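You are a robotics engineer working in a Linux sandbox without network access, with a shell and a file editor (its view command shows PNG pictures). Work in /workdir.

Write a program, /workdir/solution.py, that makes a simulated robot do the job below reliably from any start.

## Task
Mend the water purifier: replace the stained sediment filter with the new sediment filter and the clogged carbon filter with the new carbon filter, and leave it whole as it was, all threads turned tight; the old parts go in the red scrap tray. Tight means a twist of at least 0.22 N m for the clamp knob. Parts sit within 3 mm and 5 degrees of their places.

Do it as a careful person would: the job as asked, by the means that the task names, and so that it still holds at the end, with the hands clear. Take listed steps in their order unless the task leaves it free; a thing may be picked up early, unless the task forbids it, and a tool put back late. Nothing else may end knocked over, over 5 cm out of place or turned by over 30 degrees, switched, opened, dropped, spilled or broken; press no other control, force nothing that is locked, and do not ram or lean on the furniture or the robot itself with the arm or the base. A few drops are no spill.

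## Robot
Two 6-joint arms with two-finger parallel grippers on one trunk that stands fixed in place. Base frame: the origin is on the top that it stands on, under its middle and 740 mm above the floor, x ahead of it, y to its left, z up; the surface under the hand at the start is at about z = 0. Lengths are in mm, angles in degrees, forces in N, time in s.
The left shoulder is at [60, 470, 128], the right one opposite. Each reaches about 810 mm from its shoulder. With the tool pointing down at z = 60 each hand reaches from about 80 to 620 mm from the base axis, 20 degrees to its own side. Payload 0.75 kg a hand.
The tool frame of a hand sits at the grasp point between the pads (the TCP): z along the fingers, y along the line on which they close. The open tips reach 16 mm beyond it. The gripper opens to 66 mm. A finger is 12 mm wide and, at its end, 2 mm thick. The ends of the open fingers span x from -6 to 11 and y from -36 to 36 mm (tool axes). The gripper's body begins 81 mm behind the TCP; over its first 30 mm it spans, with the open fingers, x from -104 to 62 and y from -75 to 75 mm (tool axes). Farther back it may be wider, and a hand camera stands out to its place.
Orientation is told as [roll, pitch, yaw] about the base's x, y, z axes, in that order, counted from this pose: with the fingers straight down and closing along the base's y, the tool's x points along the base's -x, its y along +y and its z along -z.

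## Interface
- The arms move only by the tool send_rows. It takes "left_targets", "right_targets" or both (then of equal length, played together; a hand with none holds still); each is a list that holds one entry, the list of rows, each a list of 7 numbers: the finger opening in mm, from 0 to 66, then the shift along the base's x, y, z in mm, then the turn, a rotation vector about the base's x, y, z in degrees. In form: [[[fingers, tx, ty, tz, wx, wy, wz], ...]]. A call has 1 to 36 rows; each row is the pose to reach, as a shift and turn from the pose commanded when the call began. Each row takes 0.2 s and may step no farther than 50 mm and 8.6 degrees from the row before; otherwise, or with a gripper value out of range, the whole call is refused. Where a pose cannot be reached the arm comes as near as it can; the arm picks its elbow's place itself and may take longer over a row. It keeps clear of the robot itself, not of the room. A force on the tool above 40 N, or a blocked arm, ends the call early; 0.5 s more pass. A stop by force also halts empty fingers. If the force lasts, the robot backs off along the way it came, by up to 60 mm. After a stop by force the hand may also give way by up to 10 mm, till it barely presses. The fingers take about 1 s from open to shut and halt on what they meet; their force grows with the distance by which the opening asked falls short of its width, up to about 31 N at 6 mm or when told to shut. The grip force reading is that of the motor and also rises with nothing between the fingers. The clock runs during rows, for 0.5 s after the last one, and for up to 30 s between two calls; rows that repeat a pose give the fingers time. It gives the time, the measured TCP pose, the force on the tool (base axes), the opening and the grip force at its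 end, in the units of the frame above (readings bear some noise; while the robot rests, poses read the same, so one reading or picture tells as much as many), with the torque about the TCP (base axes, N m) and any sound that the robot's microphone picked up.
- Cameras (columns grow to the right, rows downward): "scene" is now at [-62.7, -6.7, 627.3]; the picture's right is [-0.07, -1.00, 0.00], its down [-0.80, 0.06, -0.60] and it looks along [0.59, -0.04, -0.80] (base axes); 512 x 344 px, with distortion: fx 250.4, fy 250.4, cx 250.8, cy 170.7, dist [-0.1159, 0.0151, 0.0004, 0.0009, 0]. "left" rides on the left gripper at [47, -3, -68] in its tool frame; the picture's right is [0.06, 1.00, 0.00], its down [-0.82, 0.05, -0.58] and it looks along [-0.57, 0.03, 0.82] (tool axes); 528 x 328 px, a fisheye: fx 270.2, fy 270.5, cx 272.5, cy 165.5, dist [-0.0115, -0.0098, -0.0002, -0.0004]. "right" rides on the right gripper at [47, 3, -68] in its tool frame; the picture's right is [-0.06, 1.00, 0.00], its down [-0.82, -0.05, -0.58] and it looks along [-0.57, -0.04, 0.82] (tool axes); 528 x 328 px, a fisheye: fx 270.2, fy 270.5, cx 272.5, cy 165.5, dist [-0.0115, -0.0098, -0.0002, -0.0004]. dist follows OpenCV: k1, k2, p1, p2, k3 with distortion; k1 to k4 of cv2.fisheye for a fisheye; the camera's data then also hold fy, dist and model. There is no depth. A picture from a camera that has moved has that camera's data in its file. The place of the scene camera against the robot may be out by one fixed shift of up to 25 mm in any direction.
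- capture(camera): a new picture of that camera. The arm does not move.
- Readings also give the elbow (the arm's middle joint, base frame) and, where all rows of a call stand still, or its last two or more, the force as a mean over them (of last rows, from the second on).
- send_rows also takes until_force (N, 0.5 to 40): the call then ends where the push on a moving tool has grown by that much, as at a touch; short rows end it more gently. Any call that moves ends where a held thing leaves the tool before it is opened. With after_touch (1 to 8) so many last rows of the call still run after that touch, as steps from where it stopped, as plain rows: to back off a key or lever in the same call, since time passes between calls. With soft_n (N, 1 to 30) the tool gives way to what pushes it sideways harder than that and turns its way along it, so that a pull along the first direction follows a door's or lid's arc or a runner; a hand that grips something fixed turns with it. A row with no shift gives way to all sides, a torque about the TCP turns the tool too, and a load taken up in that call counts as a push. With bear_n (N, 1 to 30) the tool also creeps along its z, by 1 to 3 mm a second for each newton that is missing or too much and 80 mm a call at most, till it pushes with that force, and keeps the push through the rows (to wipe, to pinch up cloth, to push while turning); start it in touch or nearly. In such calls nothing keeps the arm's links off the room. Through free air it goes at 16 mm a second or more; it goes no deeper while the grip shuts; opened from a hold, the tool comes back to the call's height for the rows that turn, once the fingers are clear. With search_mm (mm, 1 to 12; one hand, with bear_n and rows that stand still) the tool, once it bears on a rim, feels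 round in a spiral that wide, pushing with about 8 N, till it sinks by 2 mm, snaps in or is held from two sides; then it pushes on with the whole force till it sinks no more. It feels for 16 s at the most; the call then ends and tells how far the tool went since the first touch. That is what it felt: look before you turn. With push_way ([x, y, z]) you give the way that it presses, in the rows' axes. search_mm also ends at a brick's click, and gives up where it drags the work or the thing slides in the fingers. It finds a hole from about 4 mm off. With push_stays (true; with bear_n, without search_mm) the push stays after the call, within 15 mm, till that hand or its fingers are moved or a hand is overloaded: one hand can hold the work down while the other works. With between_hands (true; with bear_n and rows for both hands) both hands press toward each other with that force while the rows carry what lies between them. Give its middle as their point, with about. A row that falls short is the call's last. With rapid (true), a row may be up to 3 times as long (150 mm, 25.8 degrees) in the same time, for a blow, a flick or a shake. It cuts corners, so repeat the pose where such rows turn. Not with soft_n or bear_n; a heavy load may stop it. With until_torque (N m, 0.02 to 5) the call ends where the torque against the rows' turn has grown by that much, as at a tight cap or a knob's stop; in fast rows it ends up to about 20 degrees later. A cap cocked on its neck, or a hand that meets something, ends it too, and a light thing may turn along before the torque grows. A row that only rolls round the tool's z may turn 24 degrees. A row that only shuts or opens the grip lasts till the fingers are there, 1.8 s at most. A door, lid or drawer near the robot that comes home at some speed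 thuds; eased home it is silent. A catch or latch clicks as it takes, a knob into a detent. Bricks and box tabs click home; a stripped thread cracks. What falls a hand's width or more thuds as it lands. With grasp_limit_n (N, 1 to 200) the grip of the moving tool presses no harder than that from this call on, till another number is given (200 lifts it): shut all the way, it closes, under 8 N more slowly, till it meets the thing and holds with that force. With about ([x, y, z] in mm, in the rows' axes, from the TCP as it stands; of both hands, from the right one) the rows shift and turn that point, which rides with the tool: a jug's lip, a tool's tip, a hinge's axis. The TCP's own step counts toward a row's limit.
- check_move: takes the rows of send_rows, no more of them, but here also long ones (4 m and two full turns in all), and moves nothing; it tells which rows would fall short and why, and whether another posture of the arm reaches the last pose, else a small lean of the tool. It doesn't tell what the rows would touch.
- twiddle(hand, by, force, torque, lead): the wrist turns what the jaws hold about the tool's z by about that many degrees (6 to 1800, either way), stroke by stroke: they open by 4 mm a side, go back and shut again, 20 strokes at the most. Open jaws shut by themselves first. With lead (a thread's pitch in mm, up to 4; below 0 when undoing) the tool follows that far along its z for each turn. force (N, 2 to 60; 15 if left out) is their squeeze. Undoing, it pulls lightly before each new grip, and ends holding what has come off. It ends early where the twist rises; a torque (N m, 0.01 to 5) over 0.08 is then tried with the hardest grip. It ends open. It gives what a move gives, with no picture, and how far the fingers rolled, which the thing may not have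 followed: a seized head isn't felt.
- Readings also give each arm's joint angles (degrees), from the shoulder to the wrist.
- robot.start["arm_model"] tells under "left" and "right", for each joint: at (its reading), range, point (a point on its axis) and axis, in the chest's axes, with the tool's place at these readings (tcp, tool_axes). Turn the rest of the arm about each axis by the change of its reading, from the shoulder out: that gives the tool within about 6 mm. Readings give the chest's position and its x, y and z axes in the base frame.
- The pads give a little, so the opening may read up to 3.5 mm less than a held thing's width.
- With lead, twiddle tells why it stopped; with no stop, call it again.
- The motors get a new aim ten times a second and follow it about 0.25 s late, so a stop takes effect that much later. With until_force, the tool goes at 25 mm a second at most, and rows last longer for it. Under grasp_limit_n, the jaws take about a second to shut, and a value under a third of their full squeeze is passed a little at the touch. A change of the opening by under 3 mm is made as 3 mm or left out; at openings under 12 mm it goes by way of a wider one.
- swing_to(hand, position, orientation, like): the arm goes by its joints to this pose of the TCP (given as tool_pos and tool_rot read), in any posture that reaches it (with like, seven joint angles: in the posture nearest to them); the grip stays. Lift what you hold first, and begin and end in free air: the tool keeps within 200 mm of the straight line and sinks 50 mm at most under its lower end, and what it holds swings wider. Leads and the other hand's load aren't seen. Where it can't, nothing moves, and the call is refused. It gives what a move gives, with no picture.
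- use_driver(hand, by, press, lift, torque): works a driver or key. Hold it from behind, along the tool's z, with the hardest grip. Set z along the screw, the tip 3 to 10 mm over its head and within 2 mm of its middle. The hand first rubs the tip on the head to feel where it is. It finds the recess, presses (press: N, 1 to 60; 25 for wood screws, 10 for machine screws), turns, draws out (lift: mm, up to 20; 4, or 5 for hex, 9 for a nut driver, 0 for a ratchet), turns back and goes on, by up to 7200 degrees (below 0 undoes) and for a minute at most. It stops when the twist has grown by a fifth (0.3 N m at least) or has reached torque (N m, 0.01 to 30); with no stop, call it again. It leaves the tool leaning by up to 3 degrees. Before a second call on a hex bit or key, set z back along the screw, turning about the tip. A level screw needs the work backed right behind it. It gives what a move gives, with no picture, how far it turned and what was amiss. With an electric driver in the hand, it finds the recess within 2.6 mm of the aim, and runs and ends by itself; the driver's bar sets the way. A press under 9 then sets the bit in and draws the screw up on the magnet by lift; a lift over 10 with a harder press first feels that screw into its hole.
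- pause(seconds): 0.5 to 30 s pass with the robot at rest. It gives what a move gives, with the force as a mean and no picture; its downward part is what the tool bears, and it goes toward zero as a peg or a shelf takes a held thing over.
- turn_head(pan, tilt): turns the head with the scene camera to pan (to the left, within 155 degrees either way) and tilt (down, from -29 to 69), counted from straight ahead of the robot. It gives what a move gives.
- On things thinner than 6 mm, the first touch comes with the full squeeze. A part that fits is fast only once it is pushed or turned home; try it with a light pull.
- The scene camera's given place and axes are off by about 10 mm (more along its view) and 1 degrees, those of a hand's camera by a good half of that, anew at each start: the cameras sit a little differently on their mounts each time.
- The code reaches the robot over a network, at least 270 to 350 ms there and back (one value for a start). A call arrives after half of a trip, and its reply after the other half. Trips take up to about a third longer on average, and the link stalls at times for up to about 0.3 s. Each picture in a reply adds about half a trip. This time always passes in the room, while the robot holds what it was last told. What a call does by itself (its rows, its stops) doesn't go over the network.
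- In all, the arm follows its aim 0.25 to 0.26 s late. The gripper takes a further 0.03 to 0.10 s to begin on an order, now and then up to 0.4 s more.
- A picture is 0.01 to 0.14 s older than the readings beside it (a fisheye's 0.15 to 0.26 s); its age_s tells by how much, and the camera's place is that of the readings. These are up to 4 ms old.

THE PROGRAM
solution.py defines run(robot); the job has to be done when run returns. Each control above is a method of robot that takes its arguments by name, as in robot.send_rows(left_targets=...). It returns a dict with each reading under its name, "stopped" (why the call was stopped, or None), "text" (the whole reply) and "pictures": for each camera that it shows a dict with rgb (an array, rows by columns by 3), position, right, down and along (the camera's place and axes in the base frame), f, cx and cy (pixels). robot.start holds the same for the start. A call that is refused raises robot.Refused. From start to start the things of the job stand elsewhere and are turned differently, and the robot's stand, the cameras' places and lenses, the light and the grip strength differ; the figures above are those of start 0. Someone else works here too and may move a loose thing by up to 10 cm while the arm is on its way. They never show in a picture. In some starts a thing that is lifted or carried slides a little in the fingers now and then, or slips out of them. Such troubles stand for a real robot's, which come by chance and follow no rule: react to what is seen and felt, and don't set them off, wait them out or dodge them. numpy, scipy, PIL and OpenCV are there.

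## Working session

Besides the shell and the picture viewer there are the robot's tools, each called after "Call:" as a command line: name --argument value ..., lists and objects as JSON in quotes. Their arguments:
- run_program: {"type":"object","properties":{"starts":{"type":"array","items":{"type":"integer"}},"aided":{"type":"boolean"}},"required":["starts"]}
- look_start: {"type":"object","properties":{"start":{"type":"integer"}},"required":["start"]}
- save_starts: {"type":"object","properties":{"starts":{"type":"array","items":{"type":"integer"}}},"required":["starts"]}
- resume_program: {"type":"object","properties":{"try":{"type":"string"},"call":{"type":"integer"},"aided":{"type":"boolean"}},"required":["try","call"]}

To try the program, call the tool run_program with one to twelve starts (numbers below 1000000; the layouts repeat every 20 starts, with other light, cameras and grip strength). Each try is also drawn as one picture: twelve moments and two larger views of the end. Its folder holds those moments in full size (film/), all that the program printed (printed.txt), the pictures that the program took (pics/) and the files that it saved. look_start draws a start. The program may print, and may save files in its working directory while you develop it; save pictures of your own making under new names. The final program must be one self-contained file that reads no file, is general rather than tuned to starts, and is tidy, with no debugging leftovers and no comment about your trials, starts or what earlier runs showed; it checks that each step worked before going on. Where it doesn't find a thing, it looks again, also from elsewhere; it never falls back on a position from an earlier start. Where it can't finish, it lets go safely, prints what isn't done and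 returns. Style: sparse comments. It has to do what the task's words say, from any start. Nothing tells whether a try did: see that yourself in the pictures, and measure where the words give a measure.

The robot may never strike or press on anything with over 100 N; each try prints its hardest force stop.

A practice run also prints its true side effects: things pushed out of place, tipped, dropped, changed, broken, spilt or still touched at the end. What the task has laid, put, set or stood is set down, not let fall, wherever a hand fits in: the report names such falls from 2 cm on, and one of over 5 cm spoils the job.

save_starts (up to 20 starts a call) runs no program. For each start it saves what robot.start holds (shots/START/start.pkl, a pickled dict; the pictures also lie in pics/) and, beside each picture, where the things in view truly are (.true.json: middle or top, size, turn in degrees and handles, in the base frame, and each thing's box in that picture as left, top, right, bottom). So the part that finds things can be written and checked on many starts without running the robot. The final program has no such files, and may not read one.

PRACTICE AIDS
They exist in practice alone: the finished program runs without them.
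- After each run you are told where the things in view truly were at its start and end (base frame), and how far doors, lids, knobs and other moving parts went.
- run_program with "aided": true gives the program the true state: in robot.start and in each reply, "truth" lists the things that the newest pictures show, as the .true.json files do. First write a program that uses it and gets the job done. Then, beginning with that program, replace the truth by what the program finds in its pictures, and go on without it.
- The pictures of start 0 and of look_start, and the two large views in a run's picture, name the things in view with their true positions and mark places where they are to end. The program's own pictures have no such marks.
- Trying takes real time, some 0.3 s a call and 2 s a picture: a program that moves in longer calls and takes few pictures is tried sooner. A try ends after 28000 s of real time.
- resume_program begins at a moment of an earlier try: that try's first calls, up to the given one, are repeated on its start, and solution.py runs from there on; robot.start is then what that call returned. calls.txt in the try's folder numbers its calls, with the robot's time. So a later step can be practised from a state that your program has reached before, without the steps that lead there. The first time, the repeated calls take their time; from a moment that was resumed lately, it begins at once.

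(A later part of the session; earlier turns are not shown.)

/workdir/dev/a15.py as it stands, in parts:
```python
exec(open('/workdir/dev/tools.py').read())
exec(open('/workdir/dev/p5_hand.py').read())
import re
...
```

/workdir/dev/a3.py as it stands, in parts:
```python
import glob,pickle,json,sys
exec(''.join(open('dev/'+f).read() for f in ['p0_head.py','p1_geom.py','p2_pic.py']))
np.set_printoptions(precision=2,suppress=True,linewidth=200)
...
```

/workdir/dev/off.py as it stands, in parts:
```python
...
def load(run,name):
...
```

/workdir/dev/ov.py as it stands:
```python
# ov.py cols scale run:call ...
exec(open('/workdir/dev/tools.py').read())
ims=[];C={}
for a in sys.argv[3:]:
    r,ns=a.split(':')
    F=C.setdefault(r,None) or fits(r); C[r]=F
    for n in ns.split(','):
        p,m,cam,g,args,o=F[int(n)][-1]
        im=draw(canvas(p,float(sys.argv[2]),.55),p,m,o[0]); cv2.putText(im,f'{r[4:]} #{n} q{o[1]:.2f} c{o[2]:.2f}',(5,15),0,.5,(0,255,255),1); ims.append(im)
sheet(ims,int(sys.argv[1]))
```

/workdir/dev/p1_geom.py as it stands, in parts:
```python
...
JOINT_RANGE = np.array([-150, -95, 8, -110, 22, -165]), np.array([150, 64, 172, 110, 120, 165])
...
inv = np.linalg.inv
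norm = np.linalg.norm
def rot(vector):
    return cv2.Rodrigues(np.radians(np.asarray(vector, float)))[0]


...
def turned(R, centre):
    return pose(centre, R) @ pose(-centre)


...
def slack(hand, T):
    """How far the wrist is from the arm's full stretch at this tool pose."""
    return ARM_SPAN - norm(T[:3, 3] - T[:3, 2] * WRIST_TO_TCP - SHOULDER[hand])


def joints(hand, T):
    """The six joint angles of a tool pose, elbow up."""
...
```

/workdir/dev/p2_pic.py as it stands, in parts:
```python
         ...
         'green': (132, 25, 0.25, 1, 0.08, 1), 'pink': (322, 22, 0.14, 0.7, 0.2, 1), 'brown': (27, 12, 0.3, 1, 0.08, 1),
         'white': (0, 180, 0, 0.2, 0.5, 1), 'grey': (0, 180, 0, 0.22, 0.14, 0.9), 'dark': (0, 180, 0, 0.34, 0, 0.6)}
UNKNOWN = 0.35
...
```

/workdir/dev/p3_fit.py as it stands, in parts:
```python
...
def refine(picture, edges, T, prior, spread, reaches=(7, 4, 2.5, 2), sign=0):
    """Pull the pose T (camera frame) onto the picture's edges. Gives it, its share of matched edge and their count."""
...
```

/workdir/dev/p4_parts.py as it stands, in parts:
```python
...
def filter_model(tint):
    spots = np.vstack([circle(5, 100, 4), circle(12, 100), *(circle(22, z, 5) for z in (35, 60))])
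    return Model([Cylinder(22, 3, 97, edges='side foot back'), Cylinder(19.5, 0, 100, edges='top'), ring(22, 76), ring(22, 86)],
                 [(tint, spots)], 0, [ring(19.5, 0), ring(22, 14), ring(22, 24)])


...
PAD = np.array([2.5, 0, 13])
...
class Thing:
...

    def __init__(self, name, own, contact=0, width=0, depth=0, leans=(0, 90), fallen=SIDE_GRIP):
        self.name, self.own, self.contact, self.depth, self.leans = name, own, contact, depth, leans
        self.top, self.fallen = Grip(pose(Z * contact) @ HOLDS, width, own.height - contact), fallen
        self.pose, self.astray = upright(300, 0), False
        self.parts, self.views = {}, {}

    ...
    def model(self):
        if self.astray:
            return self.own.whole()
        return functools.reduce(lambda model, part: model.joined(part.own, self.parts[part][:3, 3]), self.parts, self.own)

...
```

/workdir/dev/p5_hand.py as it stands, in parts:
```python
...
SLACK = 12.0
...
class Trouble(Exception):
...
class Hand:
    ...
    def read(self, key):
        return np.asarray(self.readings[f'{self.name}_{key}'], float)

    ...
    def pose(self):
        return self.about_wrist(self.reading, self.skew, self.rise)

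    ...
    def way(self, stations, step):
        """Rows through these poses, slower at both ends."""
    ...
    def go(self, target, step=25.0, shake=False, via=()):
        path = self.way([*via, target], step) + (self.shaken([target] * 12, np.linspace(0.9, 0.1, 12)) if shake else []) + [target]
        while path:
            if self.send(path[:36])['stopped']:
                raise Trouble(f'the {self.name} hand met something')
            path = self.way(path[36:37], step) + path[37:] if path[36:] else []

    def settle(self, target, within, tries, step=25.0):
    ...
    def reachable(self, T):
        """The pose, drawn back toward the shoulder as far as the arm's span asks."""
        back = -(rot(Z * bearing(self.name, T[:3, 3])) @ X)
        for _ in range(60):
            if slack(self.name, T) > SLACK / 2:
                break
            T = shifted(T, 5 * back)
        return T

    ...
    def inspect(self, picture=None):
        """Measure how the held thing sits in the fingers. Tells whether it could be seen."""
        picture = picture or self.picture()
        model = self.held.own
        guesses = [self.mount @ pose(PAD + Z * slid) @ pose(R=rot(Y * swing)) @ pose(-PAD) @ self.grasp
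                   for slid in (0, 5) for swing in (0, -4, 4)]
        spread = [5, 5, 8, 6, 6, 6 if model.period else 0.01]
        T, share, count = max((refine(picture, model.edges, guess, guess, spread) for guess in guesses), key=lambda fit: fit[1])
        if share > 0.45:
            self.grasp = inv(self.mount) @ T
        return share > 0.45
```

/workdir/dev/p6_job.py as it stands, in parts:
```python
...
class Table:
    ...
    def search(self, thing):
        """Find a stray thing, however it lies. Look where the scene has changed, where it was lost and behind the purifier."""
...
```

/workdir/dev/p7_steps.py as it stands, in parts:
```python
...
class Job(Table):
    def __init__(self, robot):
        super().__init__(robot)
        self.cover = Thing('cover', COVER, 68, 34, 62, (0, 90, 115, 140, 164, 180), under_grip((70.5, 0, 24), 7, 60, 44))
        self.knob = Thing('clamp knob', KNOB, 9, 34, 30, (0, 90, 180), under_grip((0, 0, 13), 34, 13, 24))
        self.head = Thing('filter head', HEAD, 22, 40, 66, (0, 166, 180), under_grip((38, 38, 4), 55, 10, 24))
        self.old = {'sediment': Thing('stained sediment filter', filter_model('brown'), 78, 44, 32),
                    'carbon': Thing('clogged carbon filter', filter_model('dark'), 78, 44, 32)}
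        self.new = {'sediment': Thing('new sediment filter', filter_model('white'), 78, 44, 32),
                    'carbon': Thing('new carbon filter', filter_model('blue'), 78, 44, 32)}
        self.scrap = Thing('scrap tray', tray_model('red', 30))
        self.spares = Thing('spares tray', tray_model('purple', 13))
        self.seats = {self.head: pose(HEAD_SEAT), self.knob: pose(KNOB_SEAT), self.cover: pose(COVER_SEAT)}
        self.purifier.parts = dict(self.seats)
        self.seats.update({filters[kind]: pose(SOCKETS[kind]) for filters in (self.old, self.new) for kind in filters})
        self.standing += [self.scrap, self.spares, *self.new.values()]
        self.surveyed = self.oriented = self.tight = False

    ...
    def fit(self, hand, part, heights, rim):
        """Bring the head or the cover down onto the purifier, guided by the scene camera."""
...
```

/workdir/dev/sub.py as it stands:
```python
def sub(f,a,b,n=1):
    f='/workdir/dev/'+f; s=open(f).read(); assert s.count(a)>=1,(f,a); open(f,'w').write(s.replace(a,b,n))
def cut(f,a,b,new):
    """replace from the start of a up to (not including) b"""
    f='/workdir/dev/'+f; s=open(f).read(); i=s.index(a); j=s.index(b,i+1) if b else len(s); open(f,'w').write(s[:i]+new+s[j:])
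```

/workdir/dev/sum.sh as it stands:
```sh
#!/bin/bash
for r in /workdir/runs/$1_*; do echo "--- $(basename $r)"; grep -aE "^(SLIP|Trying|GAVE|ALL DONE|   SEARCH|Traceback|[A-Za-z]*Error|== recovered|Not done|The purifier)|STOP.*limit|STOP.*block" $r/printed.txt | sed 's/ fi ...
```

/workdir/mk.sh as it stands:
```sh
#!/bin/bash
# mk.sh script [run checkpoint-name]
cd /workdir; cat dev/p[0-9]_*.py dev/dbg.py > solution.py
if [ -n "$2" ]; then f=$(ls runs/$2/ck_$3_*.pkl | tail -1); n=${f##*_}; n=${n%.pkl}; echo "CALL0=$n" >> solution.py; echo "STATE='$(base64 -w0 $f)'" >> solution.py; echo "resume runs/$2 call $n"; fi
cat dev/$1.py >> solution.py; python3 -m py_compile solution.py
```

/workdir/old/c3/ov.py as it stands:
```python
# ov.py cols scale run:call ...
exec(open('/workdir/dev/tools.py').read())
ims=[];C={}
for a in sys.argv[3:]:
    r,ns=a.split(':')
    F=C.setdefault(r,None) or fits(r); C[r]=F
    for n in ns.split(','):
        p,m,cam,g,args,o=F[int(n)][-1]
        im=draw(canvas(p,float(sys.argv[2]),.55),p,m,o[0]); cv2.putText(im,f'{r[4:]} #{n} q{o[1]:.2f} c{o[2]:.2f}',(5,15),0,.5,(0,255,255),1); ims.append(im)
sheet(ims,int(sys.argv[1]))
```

Call:
run_program --starts '[58,59,60,61]' --aided true

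```text
start 58: the program ran to its end; ended at 1624 s after 565 calls; force stops 0; side effects: none; picture: runs/056_start58/film.png
truly, at the start (base frame, mm): water purifier middle [339.0, -10.0, 83.0], turned -78.0 degrees; new sediment filter middle [297.0, 296.0, 54.0], turned -18.0 degrees; new carbon filter middle [316.0, 218.0, 54.0], turned -97.0 degrees; mineral filter middle [362.0, 62.0, 76.0], turned -78.0 degrees; purifier cover middle [333.0, 17.0, 164.0], turned -78.0 degrees; stained sediment filter middle [287.0, 46.0, 76.0], turned -78.0 degrees; clogged carbon filter middle [304.0, -28.0, 76.0], turned -78.0 degrees; scrap top [278.0, -268.0, 4.0], turned -82.0 degrees; purple spares tray middle [320.0, 254.0, 7.0], turned -97.0 degrees; red scrap tray middle [278.0, -268.0, 15.0], turned -82.0 degrees; purifier leaflet middle [568.0, 14.0, 133.0], turned -93.0 degrees; blue shorts middle [461.0, 478.0, 34.0], its own corners (two of the hem, then the upper outer ends) [[471.0, 524.0, 1.0], [342.0, 515.0, 1.0], [343.0, 410.0, 6.0], [491.0, 385.0, 2.0]], the middle of its top edge [385.0, 458.0, 1.0], 18% lying open
truly, at the end (base frame, mm): water purifier middle [339.0, -10.0, 83.0], turned -78.0 degrees; new sediment filter middle [288.0, 45.0, 76.0], turned 27.0 degrees; new carbon filter middle [316.0, 218.0, 54.0], turned -97.0 degrees; membrane filter middle [378.0, -12.0, 76.0], turned -78.0 degrees; mineral filter middle [362.0, 62.0, 76.0], turned -78.0 degrees; filter head middle [16.0, 226.0, 17.0], turned -114.0 degrees; purifier cover middle [16.0, -231.0, 39.0], turned 1.0 degrees; clamp knob middle [127.0, -73.0, 11.0], turned -144.0 degrees; stained sediment filter middle [302.0, -237.0, 54.0], turned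 112.0 degrees; clogged carbon filter middle [128.0, 86.0, 22.0], turned -15.0 degrees; scrap top [279.0, -280.0, 4.0], turned -80.0 degrees; red scrap tray middle [279.0, -280.0, 15.0], turned -80.0 degrees; purple spares tray middle [320.0, 254.0, 7.0], turned -97.0 degrees; blue shorts middle [461.0, 478.0, 34.0], its own corners (two of the hem, then the upper outer ends) [[471.0, 524.0, 1.0], [342.0, 515.0, 1.0], [343.0, 410.0, 6.0], [491.0, 385.0, 2.0]], the middle of its top edge [385.0, 458.0, 1.0], 18% lying open
................................................................................................................................................................................................................................................................................................................................................................................................................................................................................................................................................................................................................................................................................................................................................................................................................................................................................................................................................................................................................................................................................................................................................................................................................................................................................................................................................................................................................................................................................................................................................................................................................................................................................................................................................................................................................................................................................................................................................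...................................................................................................................................................................................................................................................................................................................................................................................................................................................................................................................................................................................................................................................

start 59: the program ran to its end; ended at 806 s after 252 calls; force stops 0; side effects: none; picture: runs/056_start59/film.png
truly, at the start (base frame, mm): water purifier middle [333.0, -79.0, 83.0], turned -86.0 degrees; new sediment filter middle [309.0, 331.0, 54.0], turned -143.0 degrees; new carbon filter middle [340.0, 262.0, 54.0], turned -86.0 degrees; mineral filter middle [366.0, -11.0, 76.0], turned -86.0 degrees; purifier cover middle [331.0, -51.0, 164.0], turned -86.0 degrees; stained sediment filter middle [290.0, -16.0, 76.0], turned -86.0 degrees; clogged carbon filter middle [296.0, -92.0, 76.0], turned -86.0 degrees; scrap top [340.0, -333.0, 4.0], turned -55.0 degrees; red scrap tray middle [340.0, -333.0, 15.0], turned -55.0 degrees; purifier leaflet middle [561.0, 42.0, 133.0], turned -94.0 degrees; purple spares tray middle [338.0, 298.0, 7.0], turned -86.0 degrees
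truly, at the end (base frame, mm): water purifier middle [333.0, -79.0, 83.0], turned -86.0 degrees; new sediment filter middle [309.0, 331.0, 54.0], turned -143.0 degrees; new carbon filter middle [340.0, 262.0, 54.0], turned -86.0 degrees; membrane filter middle [372.0, -86.0, 76.0], turned -86.0 degrees; mineral filter middle [366.0, -10.0, 76.0], turned -86.0 degrees; filter head middle [23.0, -208.0, 17.0], turned -34.0 degrees; purifier cover middle [61.0, 226.0, 39.0], turned -105.0 degrees; clamp knob middle [180.0, -230.0, 11.0], turned -78.0 degrees; stained sediment filter middle [297.0, -31.0, 79.0], turned -84.0 degrees; clogged carbon filter middle [296.0, -92.0, 76.0], turned -86.0 degrees; scrap top [340.0, -333.0, 4.0], turned -55.0 degrees; red scrap tray middle [340.0, -333.0, 15.0], turned -55.0 degrees; purple spares tray middle [338.0, 298.0, 7.0], turned -86.0 degrees; blue shorts middle [461.0, 528.0, 34.0], its own corners (two of the hem, then the upper outer ends) [[471.0, 574.0, 1.0], [342.0, 565.0, 1.0], [343.0, 460.0, 6.0], [491.0, 435.0, 2.0]], the middle of its top edge [385.0, 508.0, 1.0], 18% lying open
............................................................................................................................................................................................................................................................................................................................................................................................................................................................................................................................................................................................................................................................................................................................................................................................................................................................................................................................................................................................................................................................................................................................................................................................................................................................................................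.......................................................................................................................................................................................................................................................................................................................................................................................................................................................................................................................................................................................................................................................................................................................................................................................................................................................................................................................................................................................................................................................................................................................................................................................................................................................................................................

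start 60: the program ran to its end; ended at 763 s after 250 calls; force stops 0; side effects: none; picture: runs/056_start60/film.png
truly, at the start (base frame, mm): water purifier middle [245.0, -114.0, 83.0], turned -132.0 degrees; new sediment filter middle [299.0, 289.0, 54.0], turned -87.0 degrees; new carbon filter middle [302.0, 217.0, 54.0], turned -87.0 degrees; membrane filter middle [267.0, -147.0, 76.0], turned -132.0 degrees; mineral filter middle [318.0, -91.0, 76.0], turned -132.0 degrees; purifier cover middle [264.0, -94.0, 164.0], turned -132.0 degrees; stained sediment filter middle [261.0, -40.0, 76.0], turned -132.0 degrees; clogged carbon filter middle [210.0, -96.0, 76.0], turned -132.0 degrees; scrap top [302.0, -334.0, 4.0], turned -90.0 degrees; red scrap tray middle [302.0, -334.0, 15.0], turned -90.0 degrees; blue shorts middle [461.0, 478.0, 34.0], its own corners (two of the hem, then the upper outer ends) [[471.0, 524.0, 1.0], [342.0, 515.0, 1.0], [343.0, 410.0, 6.0], [491.0, 385.0, 2.0]], the middle of its top edge [385.0, 458.0, 1.0], 18% lying open; purifier leaflet middle [549.0, -86.0, 133.0], turned -90.0 degrees; purple spares tray middle [300.0, 253.0, 7.0], turned -87.0 degrees
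truly, at the end (base frame, mm): water purifier middle [245.0, -114.0, 83.0], turned -132.0 degrees; new sediment filter middle [299.0, 289.0, 54.0], turned -87.0 degrees; new carbon filter middle [302.0, 217.0, 54.0], turned -87.0 degrees; membrane filter middle [267.0, -147.0, 76.0], turned -132.0 degrees; mineral filter middle [318.0, -91.0, 76.0], turned -132.0 degrees; filter head middle [18.0, -225.0, 17.0], turned -71.0 degrees; purifier cover middle [14.0, 234.0, 39.0], turned 175.0 degrees; clamp knob middle [129.0, 79.0, 11.0], turned -123.0 degrees; stained sediment filter middle [255.0, -56.0, 80.0], turned -150.0 degrees; clogged carbon filter middle [210.0, -96.0, 76.0], turned -132.0 degrees; scrap top [302.0, -334.0, 4.0], turned -90.0 degrees; red scrap tray middle [302.0, -334.0, 15.0], turned -90.0 degrees; purple spares tray middle [300.0, 253.0, 7.0], turned -87.0 degrees; blue shorts middle [461.0, 478.0, 34.0], its own corners (two of the hem, then the upper outer ends) [[471.0, 524.0, 1.0], [342.0, 515.0, 1.0], [343.0, 410.0, 6.0], [491.0, 385.0, 2.0]], the middle of its top edge [385.0, 458.0, 1.0], 18% lying open
........................................................................................................................................................................................................................................................................................................................................................................................................................................................................................................................................................................................................................................................................................................................................................................................................................................................................................................................................................................................................................................................................................................................................................................................................................................................................................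...........................................................................................................................................................................................................................................................................................................................................................................................................................................................................................................................................................................................................................................................................................................................................................................................................................................................................................................................................................................................................................................................................................................................................................................................................................................................................................................

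start 61: the program ran to its end; ended at 1346 s after 499 calls; force stops 0; side effects: none; picture: runs/056_start61/film.png
truly, at the start (base frame, mm): water purifier middle [259.0, -27.0, 83.0], turned -49.0 degrees; new sediment filter middle [346.0, 339.0, 54.0], turned -90.0 degrees; new carbon filter middle [346.0, 267.0, 54.0], turned -90.0 degrees; mineral filter middle [245.0, 48.0, 76.0], turned -49.0 degrees; purifier cover middle [241.0, -6.0, 164.0], turned -49.0 degrees; stained sediment filter middle [188.0, -2.0, 76.0], turned -49.0 degrees; clogged carbon filter middle [238.0, -59.0, 76.0], turned -49.0 degrees; scrap top [324.0, -295.0, 4.0], turned -111.0 degrees; purifier leaflet middle [545.0, -5.0, 133.0], turned -89.0 degrees; red scrap tray middle [324.0, -295.0, 15.0], turned -111.0 degrees; purple spares tray middle [346.0, 303.0, 7.0], turned -90.0 degrees
truly, at the end (base frame, mm): water purifier middle [259.0, -27.0, 83.0], turned -49.0 degrees; new sediment filter middle [188.0, -2.0, 76.0], turned -48.0 degrees; new carbon filter middle [238.0, -59.0, 76.0], turned -163.0 degrees; membrane filter middle [295.0, -10.0, 76.0], turned -49.0 degrees; mineral filter middle [245.0, 48.0, 76.0], turned -49.0 degrees; filter head middle [6.0, -204.0, 17.0], turned -15.0 degrees; purifier cover middle [17.0, 231.0, 39.0], turned -86.0 degrees; clamp knob middle [172.0, -228.0, 11.0], turned -180.0 degrees; stained sediment filter middle [365.0, -280.0, 54.0], turned -144.0 degrees; clogged carbon filter middle [290.0, -315.0, 54.0], turned -79.0 degrees; scrap top [324.0, -295.0, 4.0], turned -111.0 degrees; red scrap tray middle [324.0, -295.0, 15.0], turned -111.0 degrees; purple spares tray middle [346.0, 303.0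, 7.0], turned -90.0 degrees; blue shorts middle [461.0, 528.0, 34.0], its own corners (two of the hem, then the upper outer ends) [[471.0, 574.0, 1.0], [342.0, 565.0, 1.0], [343.0, 460.0, 6.0], [491.0, 435.0, 2.0]], the middle of its top edge [385.0, 508.0, 1.0], 18% lying open
........................................................................................................................................................................................................................................................................................................................................................................................................................................................................................................................................................................................................................................................................................................................................................................................................................................................................................................................................................................................................................................................................................................................................................................................................................................................................................................................................................................................................................................................................................................................................................................................................................................................................................................................................................................................................................................................................................................................................................................................................................................................................................................................................................................................................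...........................................................................................................................................................................................................................................................................................................................................................................................
```

```bash
cd /workdir; dev/sum.sh 056
```

```text
--- 056_start58
Trying to take the head off: the head does not come down.
== recovered 138, t=351
SLIP 157 stained sediment at [239.1 -2.3 46.2] t=417 w 0.0
 SEARCH #165 23s stained sediment [179.5 37.9 22.2] lean 90 staisedi[177, 44, 22]y94t90
Trying to scrap the stained sediment: the left hand does not get to the stained sediment.
 SEARCH #238 48s stained sediment [132.8 58.5 22.7] lean 90 staisedi[130, 64, 22]y-179t90
== recovered 275, t=755
SLIP 310 new sediment at [248.3 113.1 29.8] t=847 w 0.0
 SEARCH #318 20s new sediment [99.1 144.9 22.6] lean 90 newsedi[96, 152, 22]y-9t90
== recovered 356, t=974
SLIP 390 clogged carbon at [246.3 -134.3 27.3] t=1074 w 0.0
 SEARCH #403 26s clogged carbon [230.2 -157.1 23. ] lean 90 clogcarb[214, -138, 22]y-17t90
Trying to scrap the clogged carbon: the clogged carbon is not where it was seen.
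 SEARCH #447 33s clogged carbon [135.1 77.2 21.8] lean 90 clogcarb[134, 85, 22]y-14t90
Trying to scrap the clogged carbon: the clogged carbon is not where it was seen.
 SEARCH #487 15s clogged carbon [134.9 72.9 20.5] lean 92 clogcarb[132, 83, 22]y-14t90
Trying to scrap the clogged carbon: the left hand cannot make out the clogged carbon.
 SEARCH #529 27s clogged carbon [139.6 76. 22.3] lean 90 clogcarb[138, 84, 22]y-15t90
Trying to scrap the clogged carbon: the clogged carbon is not where it was seen.
GAVE UP scrap the clogged carbon
--- 056_start59
SLIP 145 stained sediment at [256. 22.7 59.5] t=402 w 0.0
 SEARCH #175 84s stained sediment [255.8 22.6 109.5] lean 0 staisedi[297, -31, 79]y-84t28
Trying to scrap the stained sediment: the stained sediment is not to be found.
 SEARCH #199 93s stained sediment [255.8 22.6 109.5] lean 0 staisedi[297, -31, 79]y-84t28
Trying to scrap the stained sediment: the stained sediment is not to be found.
 SEARCH #224 73s stained sediment [255.8 22.6 109.5] lean 0 staisedi[297, -31, 79]y-84t28
Trying to scrap the stained sediment: the stained sediment is not to be found.
 SEARCH #251 91s stained sediment [255.8 22.6 109.5] lean 0 staisedi[297, -31, 79]y-84t28
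Trying to scrap the stained sediment: the stained sediment is not to be found.
GAVE UP scrap the stained sediment
--- 056_start60
SLIP 143 stained sediment at [263.5 2.2 62. ] t=390 w 0.0
 SEARCH #165 57s stained sediment [263.2 1.9 112. ] lean 0 staisedi[255, -56, 80]y-150t26
Trying to scrap the stained sediment: the stained sediment is not to be found.
 SEARCH #193 94s stained sediment [263.2 1.9 112. ] lean 0 staisedi[255, -56, 80]y-150t26
Trying to scrap the stained sediment: the stained sediment is not to be found.
 SEARCH #221 91s stained sediment [263.2 1.9 112. ] lean 0 staisedi[255, -56, 80]y-150t26
Trying to scrap the stained sediment: the stained sediment is not to be found.
 SEARCH #248 88s stained sediment [263.2 1.9 112. ] lean 0 staisedi[255, -56, 80]y-150t26
Trying to scrap the stained sediment: the stained sediment is not to be found.
GAVE UP scrap the stained sediment
--- 056_start61
SLIP 139 stained sediment at [159.7 -50. 64.3] t=380 w 0.0
 SEARCH #151 36s stained sediment [130.9 -119.8 21.2] lean 91 staisedi[117, -113, 22]y108t90
== recovered 192, t=535
SLIP 251 new sediment at [247.1 219.9 28.7] t=688 w 0.0
 SEARCH #259 16s new sediment [299.2 279.1 54. ] lean 1 newsedi[301, 282, 54]y-84t0
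== recovered 286, t=773
SLIP 331 clogged carbon at [263.3 -212.8 57.1] t=908 w 0.0
 SEARCH #339 19s clogged carbon [253.7 -142. 48.9] lean 1 clogcarb[241, -139, 50]y-50t0
== recovered 364, t=995
SLIP 410 new carbon at [305.7 230.7 40. ] t=1114 w 0.0
 SEARCH #418 13s new carbon [349.4 260.8 56.3] lean 1 newcarb[341, 268, 54]y-91t0
== recovered 446, t=1204
ALL DONE
```

```bash
cd /workdir; grep -a -B14 -A8 "does not come down" runs/056_start58/printed.txt | cut -c1-180; echo; grep -a -A22 "SEARCH #165" runs/056_start58/printed.txt | grep -v choose | cut -c1-170; echo;  grep -a -A24 "SEARCH #403" runs/056_start58/printed.txt | grep -v choose | cut -c1-170
```

```text
      look #104 l clamp knob ok q0.73 c0.93 0.2s [128.3 -82.3] y165.2 d [-1.4 -2. ] skew [-2.2 -4.3] rise 1.6 clamknob[127, -73, 11]y-144t0
== s2 done at call 104, t=264
      look #107 l purifier ok q0.78 c1.00 1.5s [331.3  14.9] y14.8 d [-6.2  7.8] skew [-2.6 -1.4] rise 2.7 watepuri[339, -10, 83]y-78t0 filthead[333, 17, 136]y-78t0 clamknob[127, -
      choose left filter head cost 8 spin -1 lean 0 0.4s
      look #109 l purifier ok q0.85 c1.00 2.3s [330.5  12.3] y14.4 d [-0.8 -2.6] skew [-2.8 -1.6] rise 1.4 watepuri[339, -10, 83]y-78t0 filthead[333, 17, 136]y-78t0 clamknob[127, -
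      look #113 l purifier ok q0.78 c1.00 1.0s [330.9  11.3] y14.3 d [ 0.4 -1. ] skew [-2.9 -1.7] rise 1.5 watepuri[339, -10, 83]y-78t0 filthead[333, 16, 136]y-77t0 clamknob[127, -
      look #117 l purifier ok q0.81 c1.00 0.6s [330.7  11.1] y14.5 d [-0.2 -0.2] skew [-2.9 -1.7] rise 1.1 watepuri[339, -10, 83]y-78t0 filthead[333, 16, 136]y-77t0 clamknob[127, -
    close_in #117 t302 left [332.7   8.5 155.6] z [  0.2  -0.3 -57.3] q6 -2.0 F [ 1.7 -2.   1.1] Tz 0.01 w 60.1
    seize #118 t304 left [331.9   8.8 154.8] z [  0.   -0.2 -57.3] q6 -2.0 F [ 4.3 -6.   3.7] Tz 0.00 w 40.0
    lift #119 t308 left [332.2   8.5 212.3] z [  0.2  -0.1 -57.3] q6 -2.7 F [ 0.3  1.1 -0.2] Tz 0.05 w 40.0
    carry #120 t314 left [ 21.6 229.8  73.3] z [ -0.2  -0.7 -57.3] q6 10.2 F [ 1.  -5.1 -2.5] Tz -0.09 w 38.2
      inspect #121 filter head FAIL [ 2.8  0.  35.8] axis [-0.2 -0.1] at [ 21.6 232.1  37.4] y-14.9 filthead[21, 230, 52]y-113t18
    bear 21.1 #123 t319 left [ 20.  225.6  57. ] z [ -0.4  -1.4 -57.3] q6 10.5 F [ 0.5 -2.6  4. ] Tz -0.06 w 38.2
    bear 21.1 #124 t321 left [ 19.9 225.5  56.9] z [ -0.3  -1.3 -57.3] q6 10.5 F [ 0.6 -2.4  3.2] Tz -0.03 w 38.2
Trying to take the filter head off: the filter head does not come down.
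== trouble done at call 124, t=321
    lift #125 t324 left [ 21.1 232.1  72. ] z [  0.1   0.4 -57.3] q6 10.5 F [-0.5 -0.8 -6.7] Tz 0.06 w 38.2
    carry #126 t326 left [ 19.4 225.5  71.1] z [ -0.3  -1.2 -57.3] q6 10.5 F [ 1.2  2.6 -0.7] Tz -0.03 w 38.2
      inspect #127 filter head ok [-1.4  0.1 36.5] axis [11.9 -0.2] at [ 19.4 223.3  34.6] y-13.6 filthead[19, 226, 49]y-113t14
    bear 6.1 #129 t331 left [ 17.4 220.7  42.2] z [  0.3  11.4 -56.1] q6 7.7 F [-0.2 -0.2  0.3] Tz 0.01 w 38.2
    bear 2.9 #130 t333 left [ 17. 220.  39.] z [  0.2  11.3 -56.2] q6 7.7 F [-1.1 -1.   3.5] Tz 0.11 w 38.2
    bear 2.5 #131 t335 left [ 17.  220.1  38.6] z [  0.2  11.4 -56.1] q6 7.7 F [-0.5 -1.1  2.3] Tz 0.05 w 38.2
      look #134 l filter head ok q0.84 c1.00 2.3s [ 16.7 224.2] y-23.5 d [-0.5 -1.8] skew [-3.1 -2.1] rise 0.3 filthead[16, 226, 17]y-114t0

   SEARCH #165 23s stained sediment filter [179.5  37.9  22.2] lean 90 staisedi[177, 44, 22]y94t90
      look #170 r stained sediment filter ok q0.80 c1.00 0.9s [183.8  39.7  21.3] l90 d [ 0.9  3.4  4.5  2.4 -0.1 -0. ] staisedi[177, 44, 22]y94t90
      look #172 r stained sediment filter ok q0.74 c1.00 1.0s [184.   39.3  21.7] l90 d [-0.8 -0.4  0.2  0.   0.5 -0. ] staisedi[177, 44, 22]y94t90
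      look #175 r stained sediment filter ok q0.75 c1.00 0.5s [184.   39.4  21.8] l90 d [-0.1  0.2  0.   0.1 -0.  -0. ] staisedi[177, 44, 22]y94t90
      look #178 r stained sediment filter ok q0.74 c1.00 0.2s [184.1  39.2  21.8] l90 d [ 0.  -0.   0.1  0.3 -0.   0. ] staisedi[177, 44, 22]y94t90
    close_in #178 t487 right [176.8  41.9  34.4] z [  4.4  -9.5 -56.3] q6 75.5 F [ 0.1  2.7 -2. ] Tz -0.04 w 64.4
    seize #179 t490 right [176.9  42.1  34.9] z [  4.4  -9.4 -56.3] q6 75.5 F [1.1 5.1 0.4] Tz -0.03 w 42.8
    lift #180 t492 right [176.5  40.5  51.2] z [  4.2 -10.2 -56.2] q6 75.5 F [-0.2  0.8 -5.6] Tz -0.07 w 42.8
    carry #181 t495 right [172.4  24.6 223.7] z [  4.4  -7.7 -56.6] q6 70.7 F [-0.1 -1.5 -0.5] Tz -0.12 w 42.8
      look #183 l stained sediment filter ok q0.71 c1.00 0.8s [178.3  21.8 205.9] l89 d [ 5.5 -1.6 -1.3 -0.1 -1.2  0. ] staisedi[173, 26, 209]y95t90
      look #185 l stained sediment filter ok q0.70 c1.00 0.3s [178.4  23.  206.2] l90 d [-0.8  1.7  0.1  0.6  0.6 -0. ] staisedi[173, 26, 209]y95t90
      look #188 l stained sediment filter ok q0.79 c1.00 0.8s [175.2  26.7 208.3] l94 d [-5.4  5.  -2.7  1.1  3.8 -0. ] staisedi[174, 26, 208]y95t90
      look #191 l stained sediment filter ok q0.78 c1.00 0.3s [175.   27.7 207.9] l93 d [ 0.9  1.4 -0.2  0.5 -0.5  0. ] staisedi[174, 26, 208]y95t90
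      look #194 l stained sediment filter ok q0.60 c1.00 0.3s [179.8  27.5 205.5] l92 d [ 2.9 -1.   5.  -0.5 -1.   0. ] staisedi[174, 26, 208]y95t90

   SEARCH #403 26s clogged carbon filter [ 230.2 -157.1   23. ] lean 90 clogcarb[214, -138, 22]y-17t90
      look #408 r clogged carbon filter ok q0.86 c1.00 0.8s [ 218.  -142.4   21.4] l90 d [ 1.4 18.2 11.4  3.2 -0.   1.3] clogcarb[214, -138, 22]y-17t90
      look #410 r clogged carbon filter ok q0.71 c0.94 0.6s [ 219.3 -142.8   22.1] l90 d [-0.4 -0.7  0.   0.8 -0.3  0. ] clogcarb[214, -138, 22]y-17t90
      look #413 r clogged carbon filter ok q0.70 c0.94 0.2s [ 219.8 -143.2   22.2] l90 d [-0.2 -0.1 -0.2  0.5  0.1 -0. ] clogcarb[214, -138, 22]y-17t90
    close_in #413 t1146 right [ 217.4 -148.1   34.1] z [ -0.8   0.2 -57.3] q6 -10.7 F [-1.6 -1.8  0.2] Tz -0.04 w 64.4
    seize #414 t1149 right [ 217.7 -148.1   34.2] z [ -0.8   0.2 -57.3] q6 -10.7 F [-2.1 -2.4  0.7] Tz -0.05 w 42.8
    lift #415 t1151 right [ 215.8 -151.5   50. ] z [ -1.4  -0.8 -57.3] q6 -10.7 F [ 0.1  0.9 -5.1] Tz -0.01 w 42.8
    carry #416 t1156 right [263.4  -3.6 335.7] z [  0.4  36.8 -43.9] q6 -31.9 F [-4.6 -6.6 -5.7] Tz -0.05 w 42.8
      look #418 l clogged carbon filter FAIL q0.45 c0.99 2.4s [263.5   8.2 329.9] l50 d [ 0.  0.  0.  0. -0.  0.] clogcarb[260, 13, 330]y-41t130
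      look #419 l clogged carbon filter ok q0.51 c1.00 2.0s [306.8 -42.1 377. ] l50 d [-68.  -47.6  -8.   -4.3  -0.6 -13.4] clogcarb[260, 13, 330]y-41t130
      look #421 l clogged carbon filter FAIL q0.42 c0.96 0.7s [306.8 -42.1 377. ] l50 d [ 0. -0.  0. -0. -0. -0.] clogcarb[261, 14, 331]y-41t130
Trying to scrap the clogged carbon filter: the clogged carbon filter is not where it was seen.
== trouble done at call 421, t=1169
    lift #425 t1181 right [263.7  -4.1 361.3] z [  0.5  37.  -43.8] q6 -30.4 F [-4.1 -6.7 -7.8] Tz 0.10 w 42.8
    carry #426 t1186 right [142.2  69.8  60.9] z [ -0.8   0.4 -57.3] q6 5.9 F [1.3 8.  0.4] Tz -0.07 w 42.8
      inspect #427 clogged carbon filter ok [44.8 -0.  11.2] axis [-57.3  -0.3] at [130.1  26.6  49.6] y-166.7 clogcarb[136, 79, 50]y-16t90
```

```bash
cd /workdir; python3 dev/ov.py 3 1 056_start58:418,421,194; python3 - <<'E'
import pickle
L=pickle.load(open('runs/056_start58/log.pkl','rb'))
n,k,o=L[180]; print(n,len(k['right_targets'][0]),k['right_targets'][0][-1]); print(o['text'][:700])
E
```

```text
send_rows 27 [0.0, 85.642, -52.152, 288.108, 40.127, -23.401, 84.305]
time_s: 495.2
left_tool_pos: [245.8, 408.2, 301.9]
left_tool_rot: [2.6, 1.8, -20.6]
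left_contact_force: [0.8, -0.2, 0.8]
left_torque: [0.03, 0.02, 0.02]
left_gripper_width: 65.9
left_grasp_force: 0.0
left_joint angles: [21.1, -27.8, 0.0, 102.3, -2.8, 107.4, -0.4]
left_elbow: [-21.0, 501.1, 420.9]
right_tool_pos: [164.9, 25.0, 223.0]
right_tool_rot: [-7.8, -1.4, 6.5]
right_contact_force: [-0.1, -1.5, -0.5]
right_torque: [-0.07, -0.01, -0.12]
right_gripper_width: 42.8
right_grasp_force: 32.0
right_joint angles: [79.5, 49.0, 0.0, 13.0, -4.4, 125.0, 70.7]
right_elbow: [109.0, -209.1, 280.1]
right hand out of reach, approached as far as the arm can: row 9 (row 9: joint 5 at its end (1 is at the s
```

View /workdir/v/m.png

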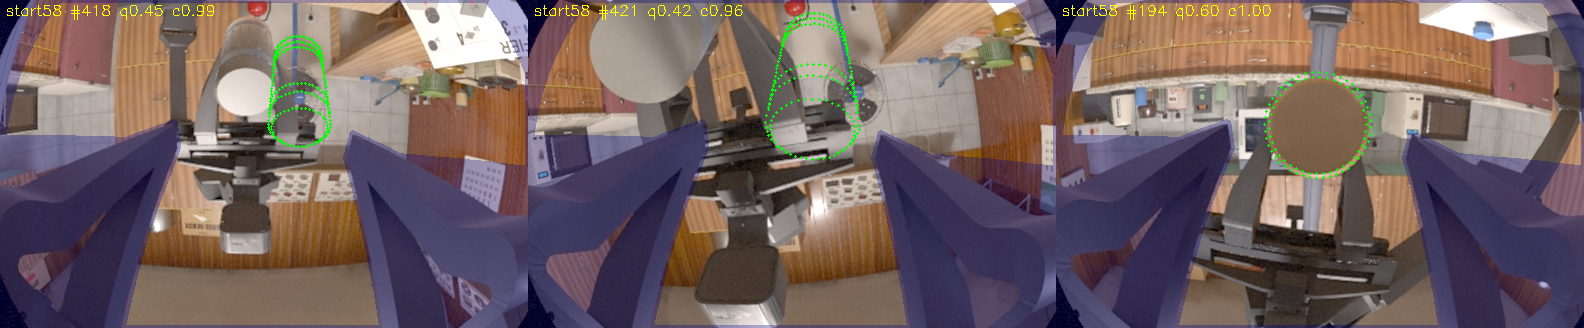

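```bash
cd /workdir; python3 - <<'E'
import pickle,glob,re,numpy as np,os
for r in sorted(glob.glob('runs/0[3-5][0-9]_*')):
    try: L=pickle.load(open(r+'/log.pkl','rb'))
    except Exception: continue
    for i,(n,k,o) in enumerate(L):
        if n=='send_rows':
            m=re.search(r'(out of reach|fell short|as far as)[^\n]*',o['text'])
            if m: print(r[5:],i+1,len(next(iter(k.values()))[0]),'rows',m[0][43:200])
E
```

```text
030_start10 26 13 rows can: row 11 (row 11: the arm is stretched; short by 4.0 mm and 0.0 degrees)
030_start10 159 5 rows can: row 3 (row 3: the arm is stretched; short by 14.0 mm and 0.0 degrees)
030_start11 25 13 rows can: row 10 (row 10: the arm is stretched; short by 7.0 mm and 0.0 degrees)
030_start12 26 13 rows can: row 11 (row 11: the arm is stretched; short by 6.0 mm and 0.0 degrees)
030_start12 225 27 rows can: row 25 (row 25: the arm is stretched; short by 9.0 mm and 0.0 degrees)
030_start13 26 13 rows can: row 12 (row 12: the arm is stretched; short by 3.0 mm and 0.0 degrees)
030_start17 30 13 rows can: row 10 (row 10: the arm is stretched; short by 4.0 mm and 0.0 degrees)
036_start20 29 13 rows can: row 9 (row 9: the arm is stretched; short by 5.0 mm and 0.0 degrees)
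036_start21 26 13 rows can: row 12 (row 12: the arm is stretched; short by 5.0 mm and 0.0 degrees)
036_start21 226 28 rows can: row 25 (row 25: the arm is stretched; short by 6.0 mm and 0.0 degrees)
036_start22 24 13 rows can: row 9 (row 9: the arm is stretched; short by 5.0 mm and 0.0 degrees)
036_start25 47 14 rows can: row 1 (row 1: the arm is stretched; short by 12.0 mm and 1.0 degrees)
036_start25 48 14 rows can: row 1 (row 1: the arm is stretched; short by 7.0 mm and 0.0 degrees)
036_start25 50 14 rows can: row 1 (row 1: the arm is stretched; short by 6.0 mm and 1.0 degrees)
036_start25 51 14 rows can: row 1 (row 1: the arm is stretched; short by 4.0 mm and 0.0 degrees)
036_start25 53 14 rows can: row 1 (row 1: the arm is stretched; short by 4.0 mm and 0.0 degrees)
036_start25 54 14 rows can: row 1 (row 1: the arm is stretched; short by 5.0 mm and 0.0 degrees)
036_start25 56 14 rows can: row 1 (row 1: the arm is stretched; short by 5.0 mm and 0.0 degrees)
036_start25 57 14 rows can: row 1 (row 1: the arm is stretched; short by 5.0 mm and 0.0 degrees)
036_start25 160 18 rows can: row 9 (row 9: the arm is stretched; short by 2.0 mm and 4.0 degrees)
036_start25 185 7 rows can: row 5 (row 5: the arm is stretched; short by 8.0 mm and 0.0 degrees)
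036_start25 187 15 rows can: row 2 (row 2: the arm is stretched; short by 8.0 mm and 0.0 degrees)
036_start25 188 14 rows can: row 10 (row 10: the arm is stretched; short by 11.0 mm and 1.0 degrees)
036_start25 190 14 rows can: row 2 (row 2: the arm is stretched; short by 8.0 mm and 1.0 degrees)
036_start25 193 14 rows can: row 1 (row 1: the arm is stretched; short by 9.0 mm and 1.0 degrees)
036_start25 194 14 rows can: row 6 (row 6: the arm is stretched; short by 11.0 mm and 1.0 degrees)
036_start25 197 14 rows can: row 1 (row 1: the arm is stretched; short by 5.0 mm and 0.0 degrees)
036_start25 210 10 rows can: row 6 (row 6: the arm is stretched; short by 2.0 mm and 11.0 degrees)
036_start25 219 18 rows can: row 12 (row 12: the arm is stretched; short by 2.0 mm and 12.0 degrees)
036_start25 221 13 rows can: row 1 (row 1: the arm is stretched; short by 2.0 mm and 7.0 degrees)
036_start25 223 36 rows can: row 6 (row 6: the arm is stretched; short by 3.0 mm and 4.0 degrees)
036_start25 224 36 rows can: row 7 (row 7: the arm is stretched; short by 3.0 mm and 3.0 degrees)
036_start25 225 36 rows can: row 9 (row 9: the arm is stretched; short by 3.0 mm and 6.0 degrees)
036_start25 238 10 rows can: row 1 (row 1: the arm is stretched; short by 1.0 mm and 14.0 degrees)
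036_start25 266 14 rows can: row 12 (row 12: the arm is stretched; short by 6.0 mm and 0.0 degrees)
036_start25 530 18 rows can: row 7 (row 7: the arm is stretched; short by 0.0 mm and 17.0 degrees)
036_start30 27 13 rows can: row 12 (row 12: the arm is stretched; short by 5.0 mm and 0.0 degrees)
036_start30 145 5 rows can: row 3 (row 3: the arm is stretched; short by 15.0 mm and 0.0 degrees)
036_start37 30 13 rows can: row 9 (row 9: the arm is stretched; short by 7.0 mm and 0.0 degrees)
037_start11 70 13 rows can: row 10 (row 10: the arm is stretched; short by 4.0 mm and 0.0 degrees)
037_start2 70 13 rows can: row 10 (row 10: the arm is stretched; short by 4.0 mm and 0.0 degrees)
037_start5 69 13 rows can: row 9 (row 9: the arm is stretched; short by 4.0 mm and 0.0 degrees)
037_start6 73 13 rows can: row 11 (row 11: the arm is stretched; short by 4.0 mm and 0.0 degrees)
037_start9 80 13 rows can: row 12 (row 12: the arm is stretched; short by 3.0 mm and 0.0 degrees)
039_start0 28 13 rows can: row 9 (row 9: the arm is stretched; short by 3.0 mm and 0.0 degrees)
039_start2 23 13 rows can: row 10 (row 10: the arm is stretched; short by 6.0 mm and 0.0 degrees)
039_start2 24 23 rows can: row 1 (row 1: joint 3 at its end (1 is at the shoulder); short by 8.0 mm and 0.0 degrees)
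039_start6 23 13 rows can: row 12 (row 12: the arm is stretched; short by 5.0 mm and 0.0 degrees)
039_start9 40 8 rows can: row 6 (row 6: the arm is stretched; short by 10.0 mm and 0.0 degrees)
040_start11 24 13 rows can: row 10 (row 10: the arm is stretched; short by 6.0 mm and 0.0 degrees)
040_start6 23 13 rows can: row 11 (row 11: the arm is stretched; short by 4.0 mm and 0.0 degrees)
044_start4 93 8 rows can: row 5 (row 5: the arm is stretched; short by 7.0 mm and 0.0 degrees)
044_start9 39 7 rows can: row 6 (row 6: the arm is stretched; short by 8.0 mm and 0.0 degrees)
044_start9 121 5 rows can: row 4 (row 4: the arm would meet the robot's body; short by 13.0 mm and 0.0 degrees)
044_start9 127 14 rows can: row 11 (row 11: the arm would meet the robot's body; short by 4.0 mm and 0.0 degrees)
044_start9 128 8 rows can: row 1 (row 1: the arm would meet the robot's body; short by 10.0 mm and 0.0 degrees)
044_start9 155 3 rows can: row 2 (row 2: the arm would meet the robot's body; short by 13.0 mm and 0.0 degrees)
044_start9 165 3 rows can: row 1 (row 1: the arm would meet the robot's body; short by 5.0 mm and 0.0 degrees)
044_start9 166 4 rows can: row 1 (row 1: the arm would meet the robot's body; short by 13.0 mm and 0.0 degrees)
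047_start42 26 13 rows can: row 10 (row 10: the arm is stretched; short by 6.0 mm and 0.0 degrees)
047_start43 32 13 rows can: row 12 (row 12: the arm is stretched; short by 4.0 mm and 0.0 degrees)
047_start44 30 13 rows can: row 9 (row 9: the arm is stretched; short by 4.0 mm and 0.0 degrees)
049_start41 251 13 rows can: row 12 (row 12: the arm is stretched; short by 3.0 mm and 0.0 degrees)
049_start44 27 13 rows can: row 11 (row 11: the arm is stretched; short by 4.0 mm and 0.0 degrees)
049_start44 152 12 rows can: row 11 (row 11: joint 5 at its end (1 is at the shoulder); short by 6.0 mm and 1.0 degrees)
049_start44 222 13 rows can: row 11 (row 11: the arm is stretched; short by 5.0 mm and 0.0 degrees)
049_start44 317 13 rows can: row 11 (row 11: the arm is stretched; short by 5.0 mm and 0.0 degrees)
049_start51 27 13 rows can: row 9 (row 9: the arm is stretched; short by 5.0 mm and 0.0 degrees)
049_start51 142 13 rows can: row 8 (row 8: the arm is stretched; short by 4.0 mm and 0.0 degrees)
049_start51 281 13 rows can: row 9 (row 9: the arm is stretched; short by 7.0 mm and 0.0 degrees)
049_start51 283 7 rows can: row 3 (row 3: the arm is stretched; short by 8.0 mm and 0.0 degrees)
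049_start51 323 13 rows can: row 9 (row 9: the arm is stretched; short by 5.0 mm and 0.0 degrees)
049_start52 26 13 rows can: row 11 (row 11: the arm is stretched; short by 4.0 mm and 0.0 degrees)
049_start52 168 13 rows can: row 10 (row 10: the arm is stretched; short by 5.0 mm and 0.0 degrees)
049_start52 320 13 rows can: row 10 (row 10: the arm is stretched; short by 4.0 mm and 0.0 degrees)
050_start54 164 7 rows can: row 5 (row 5: the arm is stretched; short by 6.0 mm and 0.0 degrees)
050_start55 108 8 rows can: row 7 (row 7: the arm is stretched; short by 5.0 mm and 0.0 degrees)
050_start57 27 13 rows can: row 9 (row 9: the arm is stretched; short by 3.0 mm and 0.0 degrees)
055_start55 2 8 rows can: row 7 (row 7: the arm is stretched; short by 5.0 mm and 0.0 degrees)
056_start58 27 13 rows can: row 12 (row 12: the arm is stretched; short by 3.0 mm and 0.0 degrees)
056_start58 119 14 rows can: row 12 (row 12: the arm is stretched; short by 5.0 mm and 0.0 degrees)
056_start58 181 27 rows can: row 9 (row 9: joint 5 at its end (1 is at the shoulder); short by 8.0 mm and 2.0 degrees)
056_start58 182 33 rows can: row 20 (row 20: joint 5 at its end (1 is at the shoulder); short by 15.0 mm and 7.0 degrees)
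056_start58 184 16 rows can: row 2 (row 2: joint 5 at its end (1 is at the shoulder); short by 9.0 mm and 4.0 degrees)
056_start58 186 25 rows can: row 14 (row 14: joint 5 at its end (1 is at the shoulder); short by 8.0 mm and 2.0 degrees)
056_start58 187 14 rows can: row 3 (row 3: joint 5 at its end (1 is at the shoulder); short by 11.0 mm and 2.0 degrees)
056_start58 189 14 rows can: row 3 (row 3: joint 5 at its end (1 is at the shoulder); short by 21.0 mm and 3.0 degrees)
056_start58 190 14 rows can: row 3 (row 3: joint 5 at its end (1 is at the shoulder); short by 23.0 mm and 4.0 degrees)
056_start58 192 14 rows can: row 1 (row 1: joint 5 at its end (1 is at the shoulder); short by 5.0 mm and 2.0 degrees)
056_start58 193 14 rows can: row 1 (row 1: joint 5 at its end (1 is at the shoulder); short by 6.0 mm and 2.0 degrees)
056_start58 195 14 rows can: row 1 (row 1: joint 5 at its end (1 is at the shoulder); short by 6.0 mm and 2.0 degrees)
056_start58 196 14 rows can: row 1 (row 1: joint 5 at its end (1 is at the shoulder); short by 5.0 mm and 1.0 degrees)
056_start58 215 6 rows can: row 2 (row 2: joint 5 at its end (1 is at the shoulder); short by 6.0 mm and 0.0 degrees)
056_start58 482 10 rows can: row 9 (row 9: the arm is stretched; short by 5.0 mm and 0.0 degrees)
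056_start58 520 10 rows can: row 9 (row 9: the arm is stretched; short by 9.0 mm and 0.0 degrees)
056_start58 564 9 rows can: row 8 (row 8: the arm is stretched; short by 8.0 mm and 0.0 degrees)
056_start60 26 13 rows can: row 9 (row 9: the arm is stretched; short by 4.0 mm and 0.0 degrees)
056_start60 145 9 rows can: row 7 (row 7: the arm is stretched; short by 5.0 mm and 0.0 degrees)
```

```bash
cd /workdir; python3 - <<'E'
exec(open('dev/sub.py').read())
cut('p5_hand.py','''        guesses = [self.mount @ pose(PAD + Z * slid)''',None,'''        spread = [5, 5, 8, 6, 6, 6 if model.period else 0.01]
        for swings, enough in (((0, -4, 4), 0.45), ((-9, 9, -14, 14, -19, 19), 0.55)):
            guesses = [self.mount @ pose(Z * slid) @ turned(rot(Y * swing), PAD) @ self.grasp for slid in (0, 5) for swing in swings]
            T, share, _ = max((refine(picture, model.edges, guess, guess, spread) for guess in guesses), key=lambda fit: fit[1])
            if share > enough:
                self.grasp = inv(self.mount) @ T
                return True
        return False

''')
sub('p5_hand.py','''as far as the arm's span asks."""''','''as far as the arm's span and its wrist ask."""''')
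sub('p5_hand.py','''            if slack(self.name, T) > SLACK / 2:
''','''            if slack(self.name, T) > SLACK / 2 and joints(self.name, T)[4] < JOINT_RANGE[1][4]:
''')
sub('p5_hand.py','''            path = self.way(path[36:37], step) + path[37:] if path[36:] else []
''','''            if norm((self.pose - path[:36][-1])[:3, 3]) > 70:
                raise Trouble(f'the {self.name} hand cannot reach so far')
            path = self.way(path[36:37], step) + path[37:] if path[36:] else []
''')
sub('p2_pic.py',"""'dark': (0, 180, 0, 0.34, 0, 0.6)}""","""'dark': (0, 180, 0, 0.34, 0, 0.6),
         'soot': (0, 180, 0, 0.34, 0.08, 0.85)}""")
sub('p7_steps.py',"filter_model('dark')","filter_model('soot')")
sub('p4_parts.py','leans=(0, 90), fallen','leans=(0, 28, 90), fallen')
E
ls runs/056_start59/ck_tr* runs/056_start60/ck_tr* runs/056_start58/ck_tr*; cp runs/056_start59/ck_trouble_145.pkl runs/056_start59/ck_lean_145.pkl; ./mk.sh g2 056_start59 lean
```

```text
runs/056_start58/ck_trouble_124.pkl
runs/056_start58/ck_trouble_157.pkl
runs/056_start58/ck_trouble_210.pkl
runs/056_start58/ck_trouble_310.pkl
runs/056_start58/ck_trouble_390.pkl
runs/056_start58/ck_trouble_421.pkl
runs/056_start58/ck_trouble_469.pkl
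runs/056_start58/ck_trouble_509.pkl
runs/056_start59/ck_trouble_145.pkl
runs/056_start59/ck_trouble_175.pkl
runs/056_start59/ck_trouble_199.pkl
runs/056_start59/ck_trouble_224.pkl
runs/056_start60/ck_trouble_143.pkl
runs/056_start60/ck_trouble_165.pkl
runs/056_start60/ck_trouble_193.pkl
runs/056_start60/ck_trouble_221.pkl
resume runs/056_start59 call 145
```

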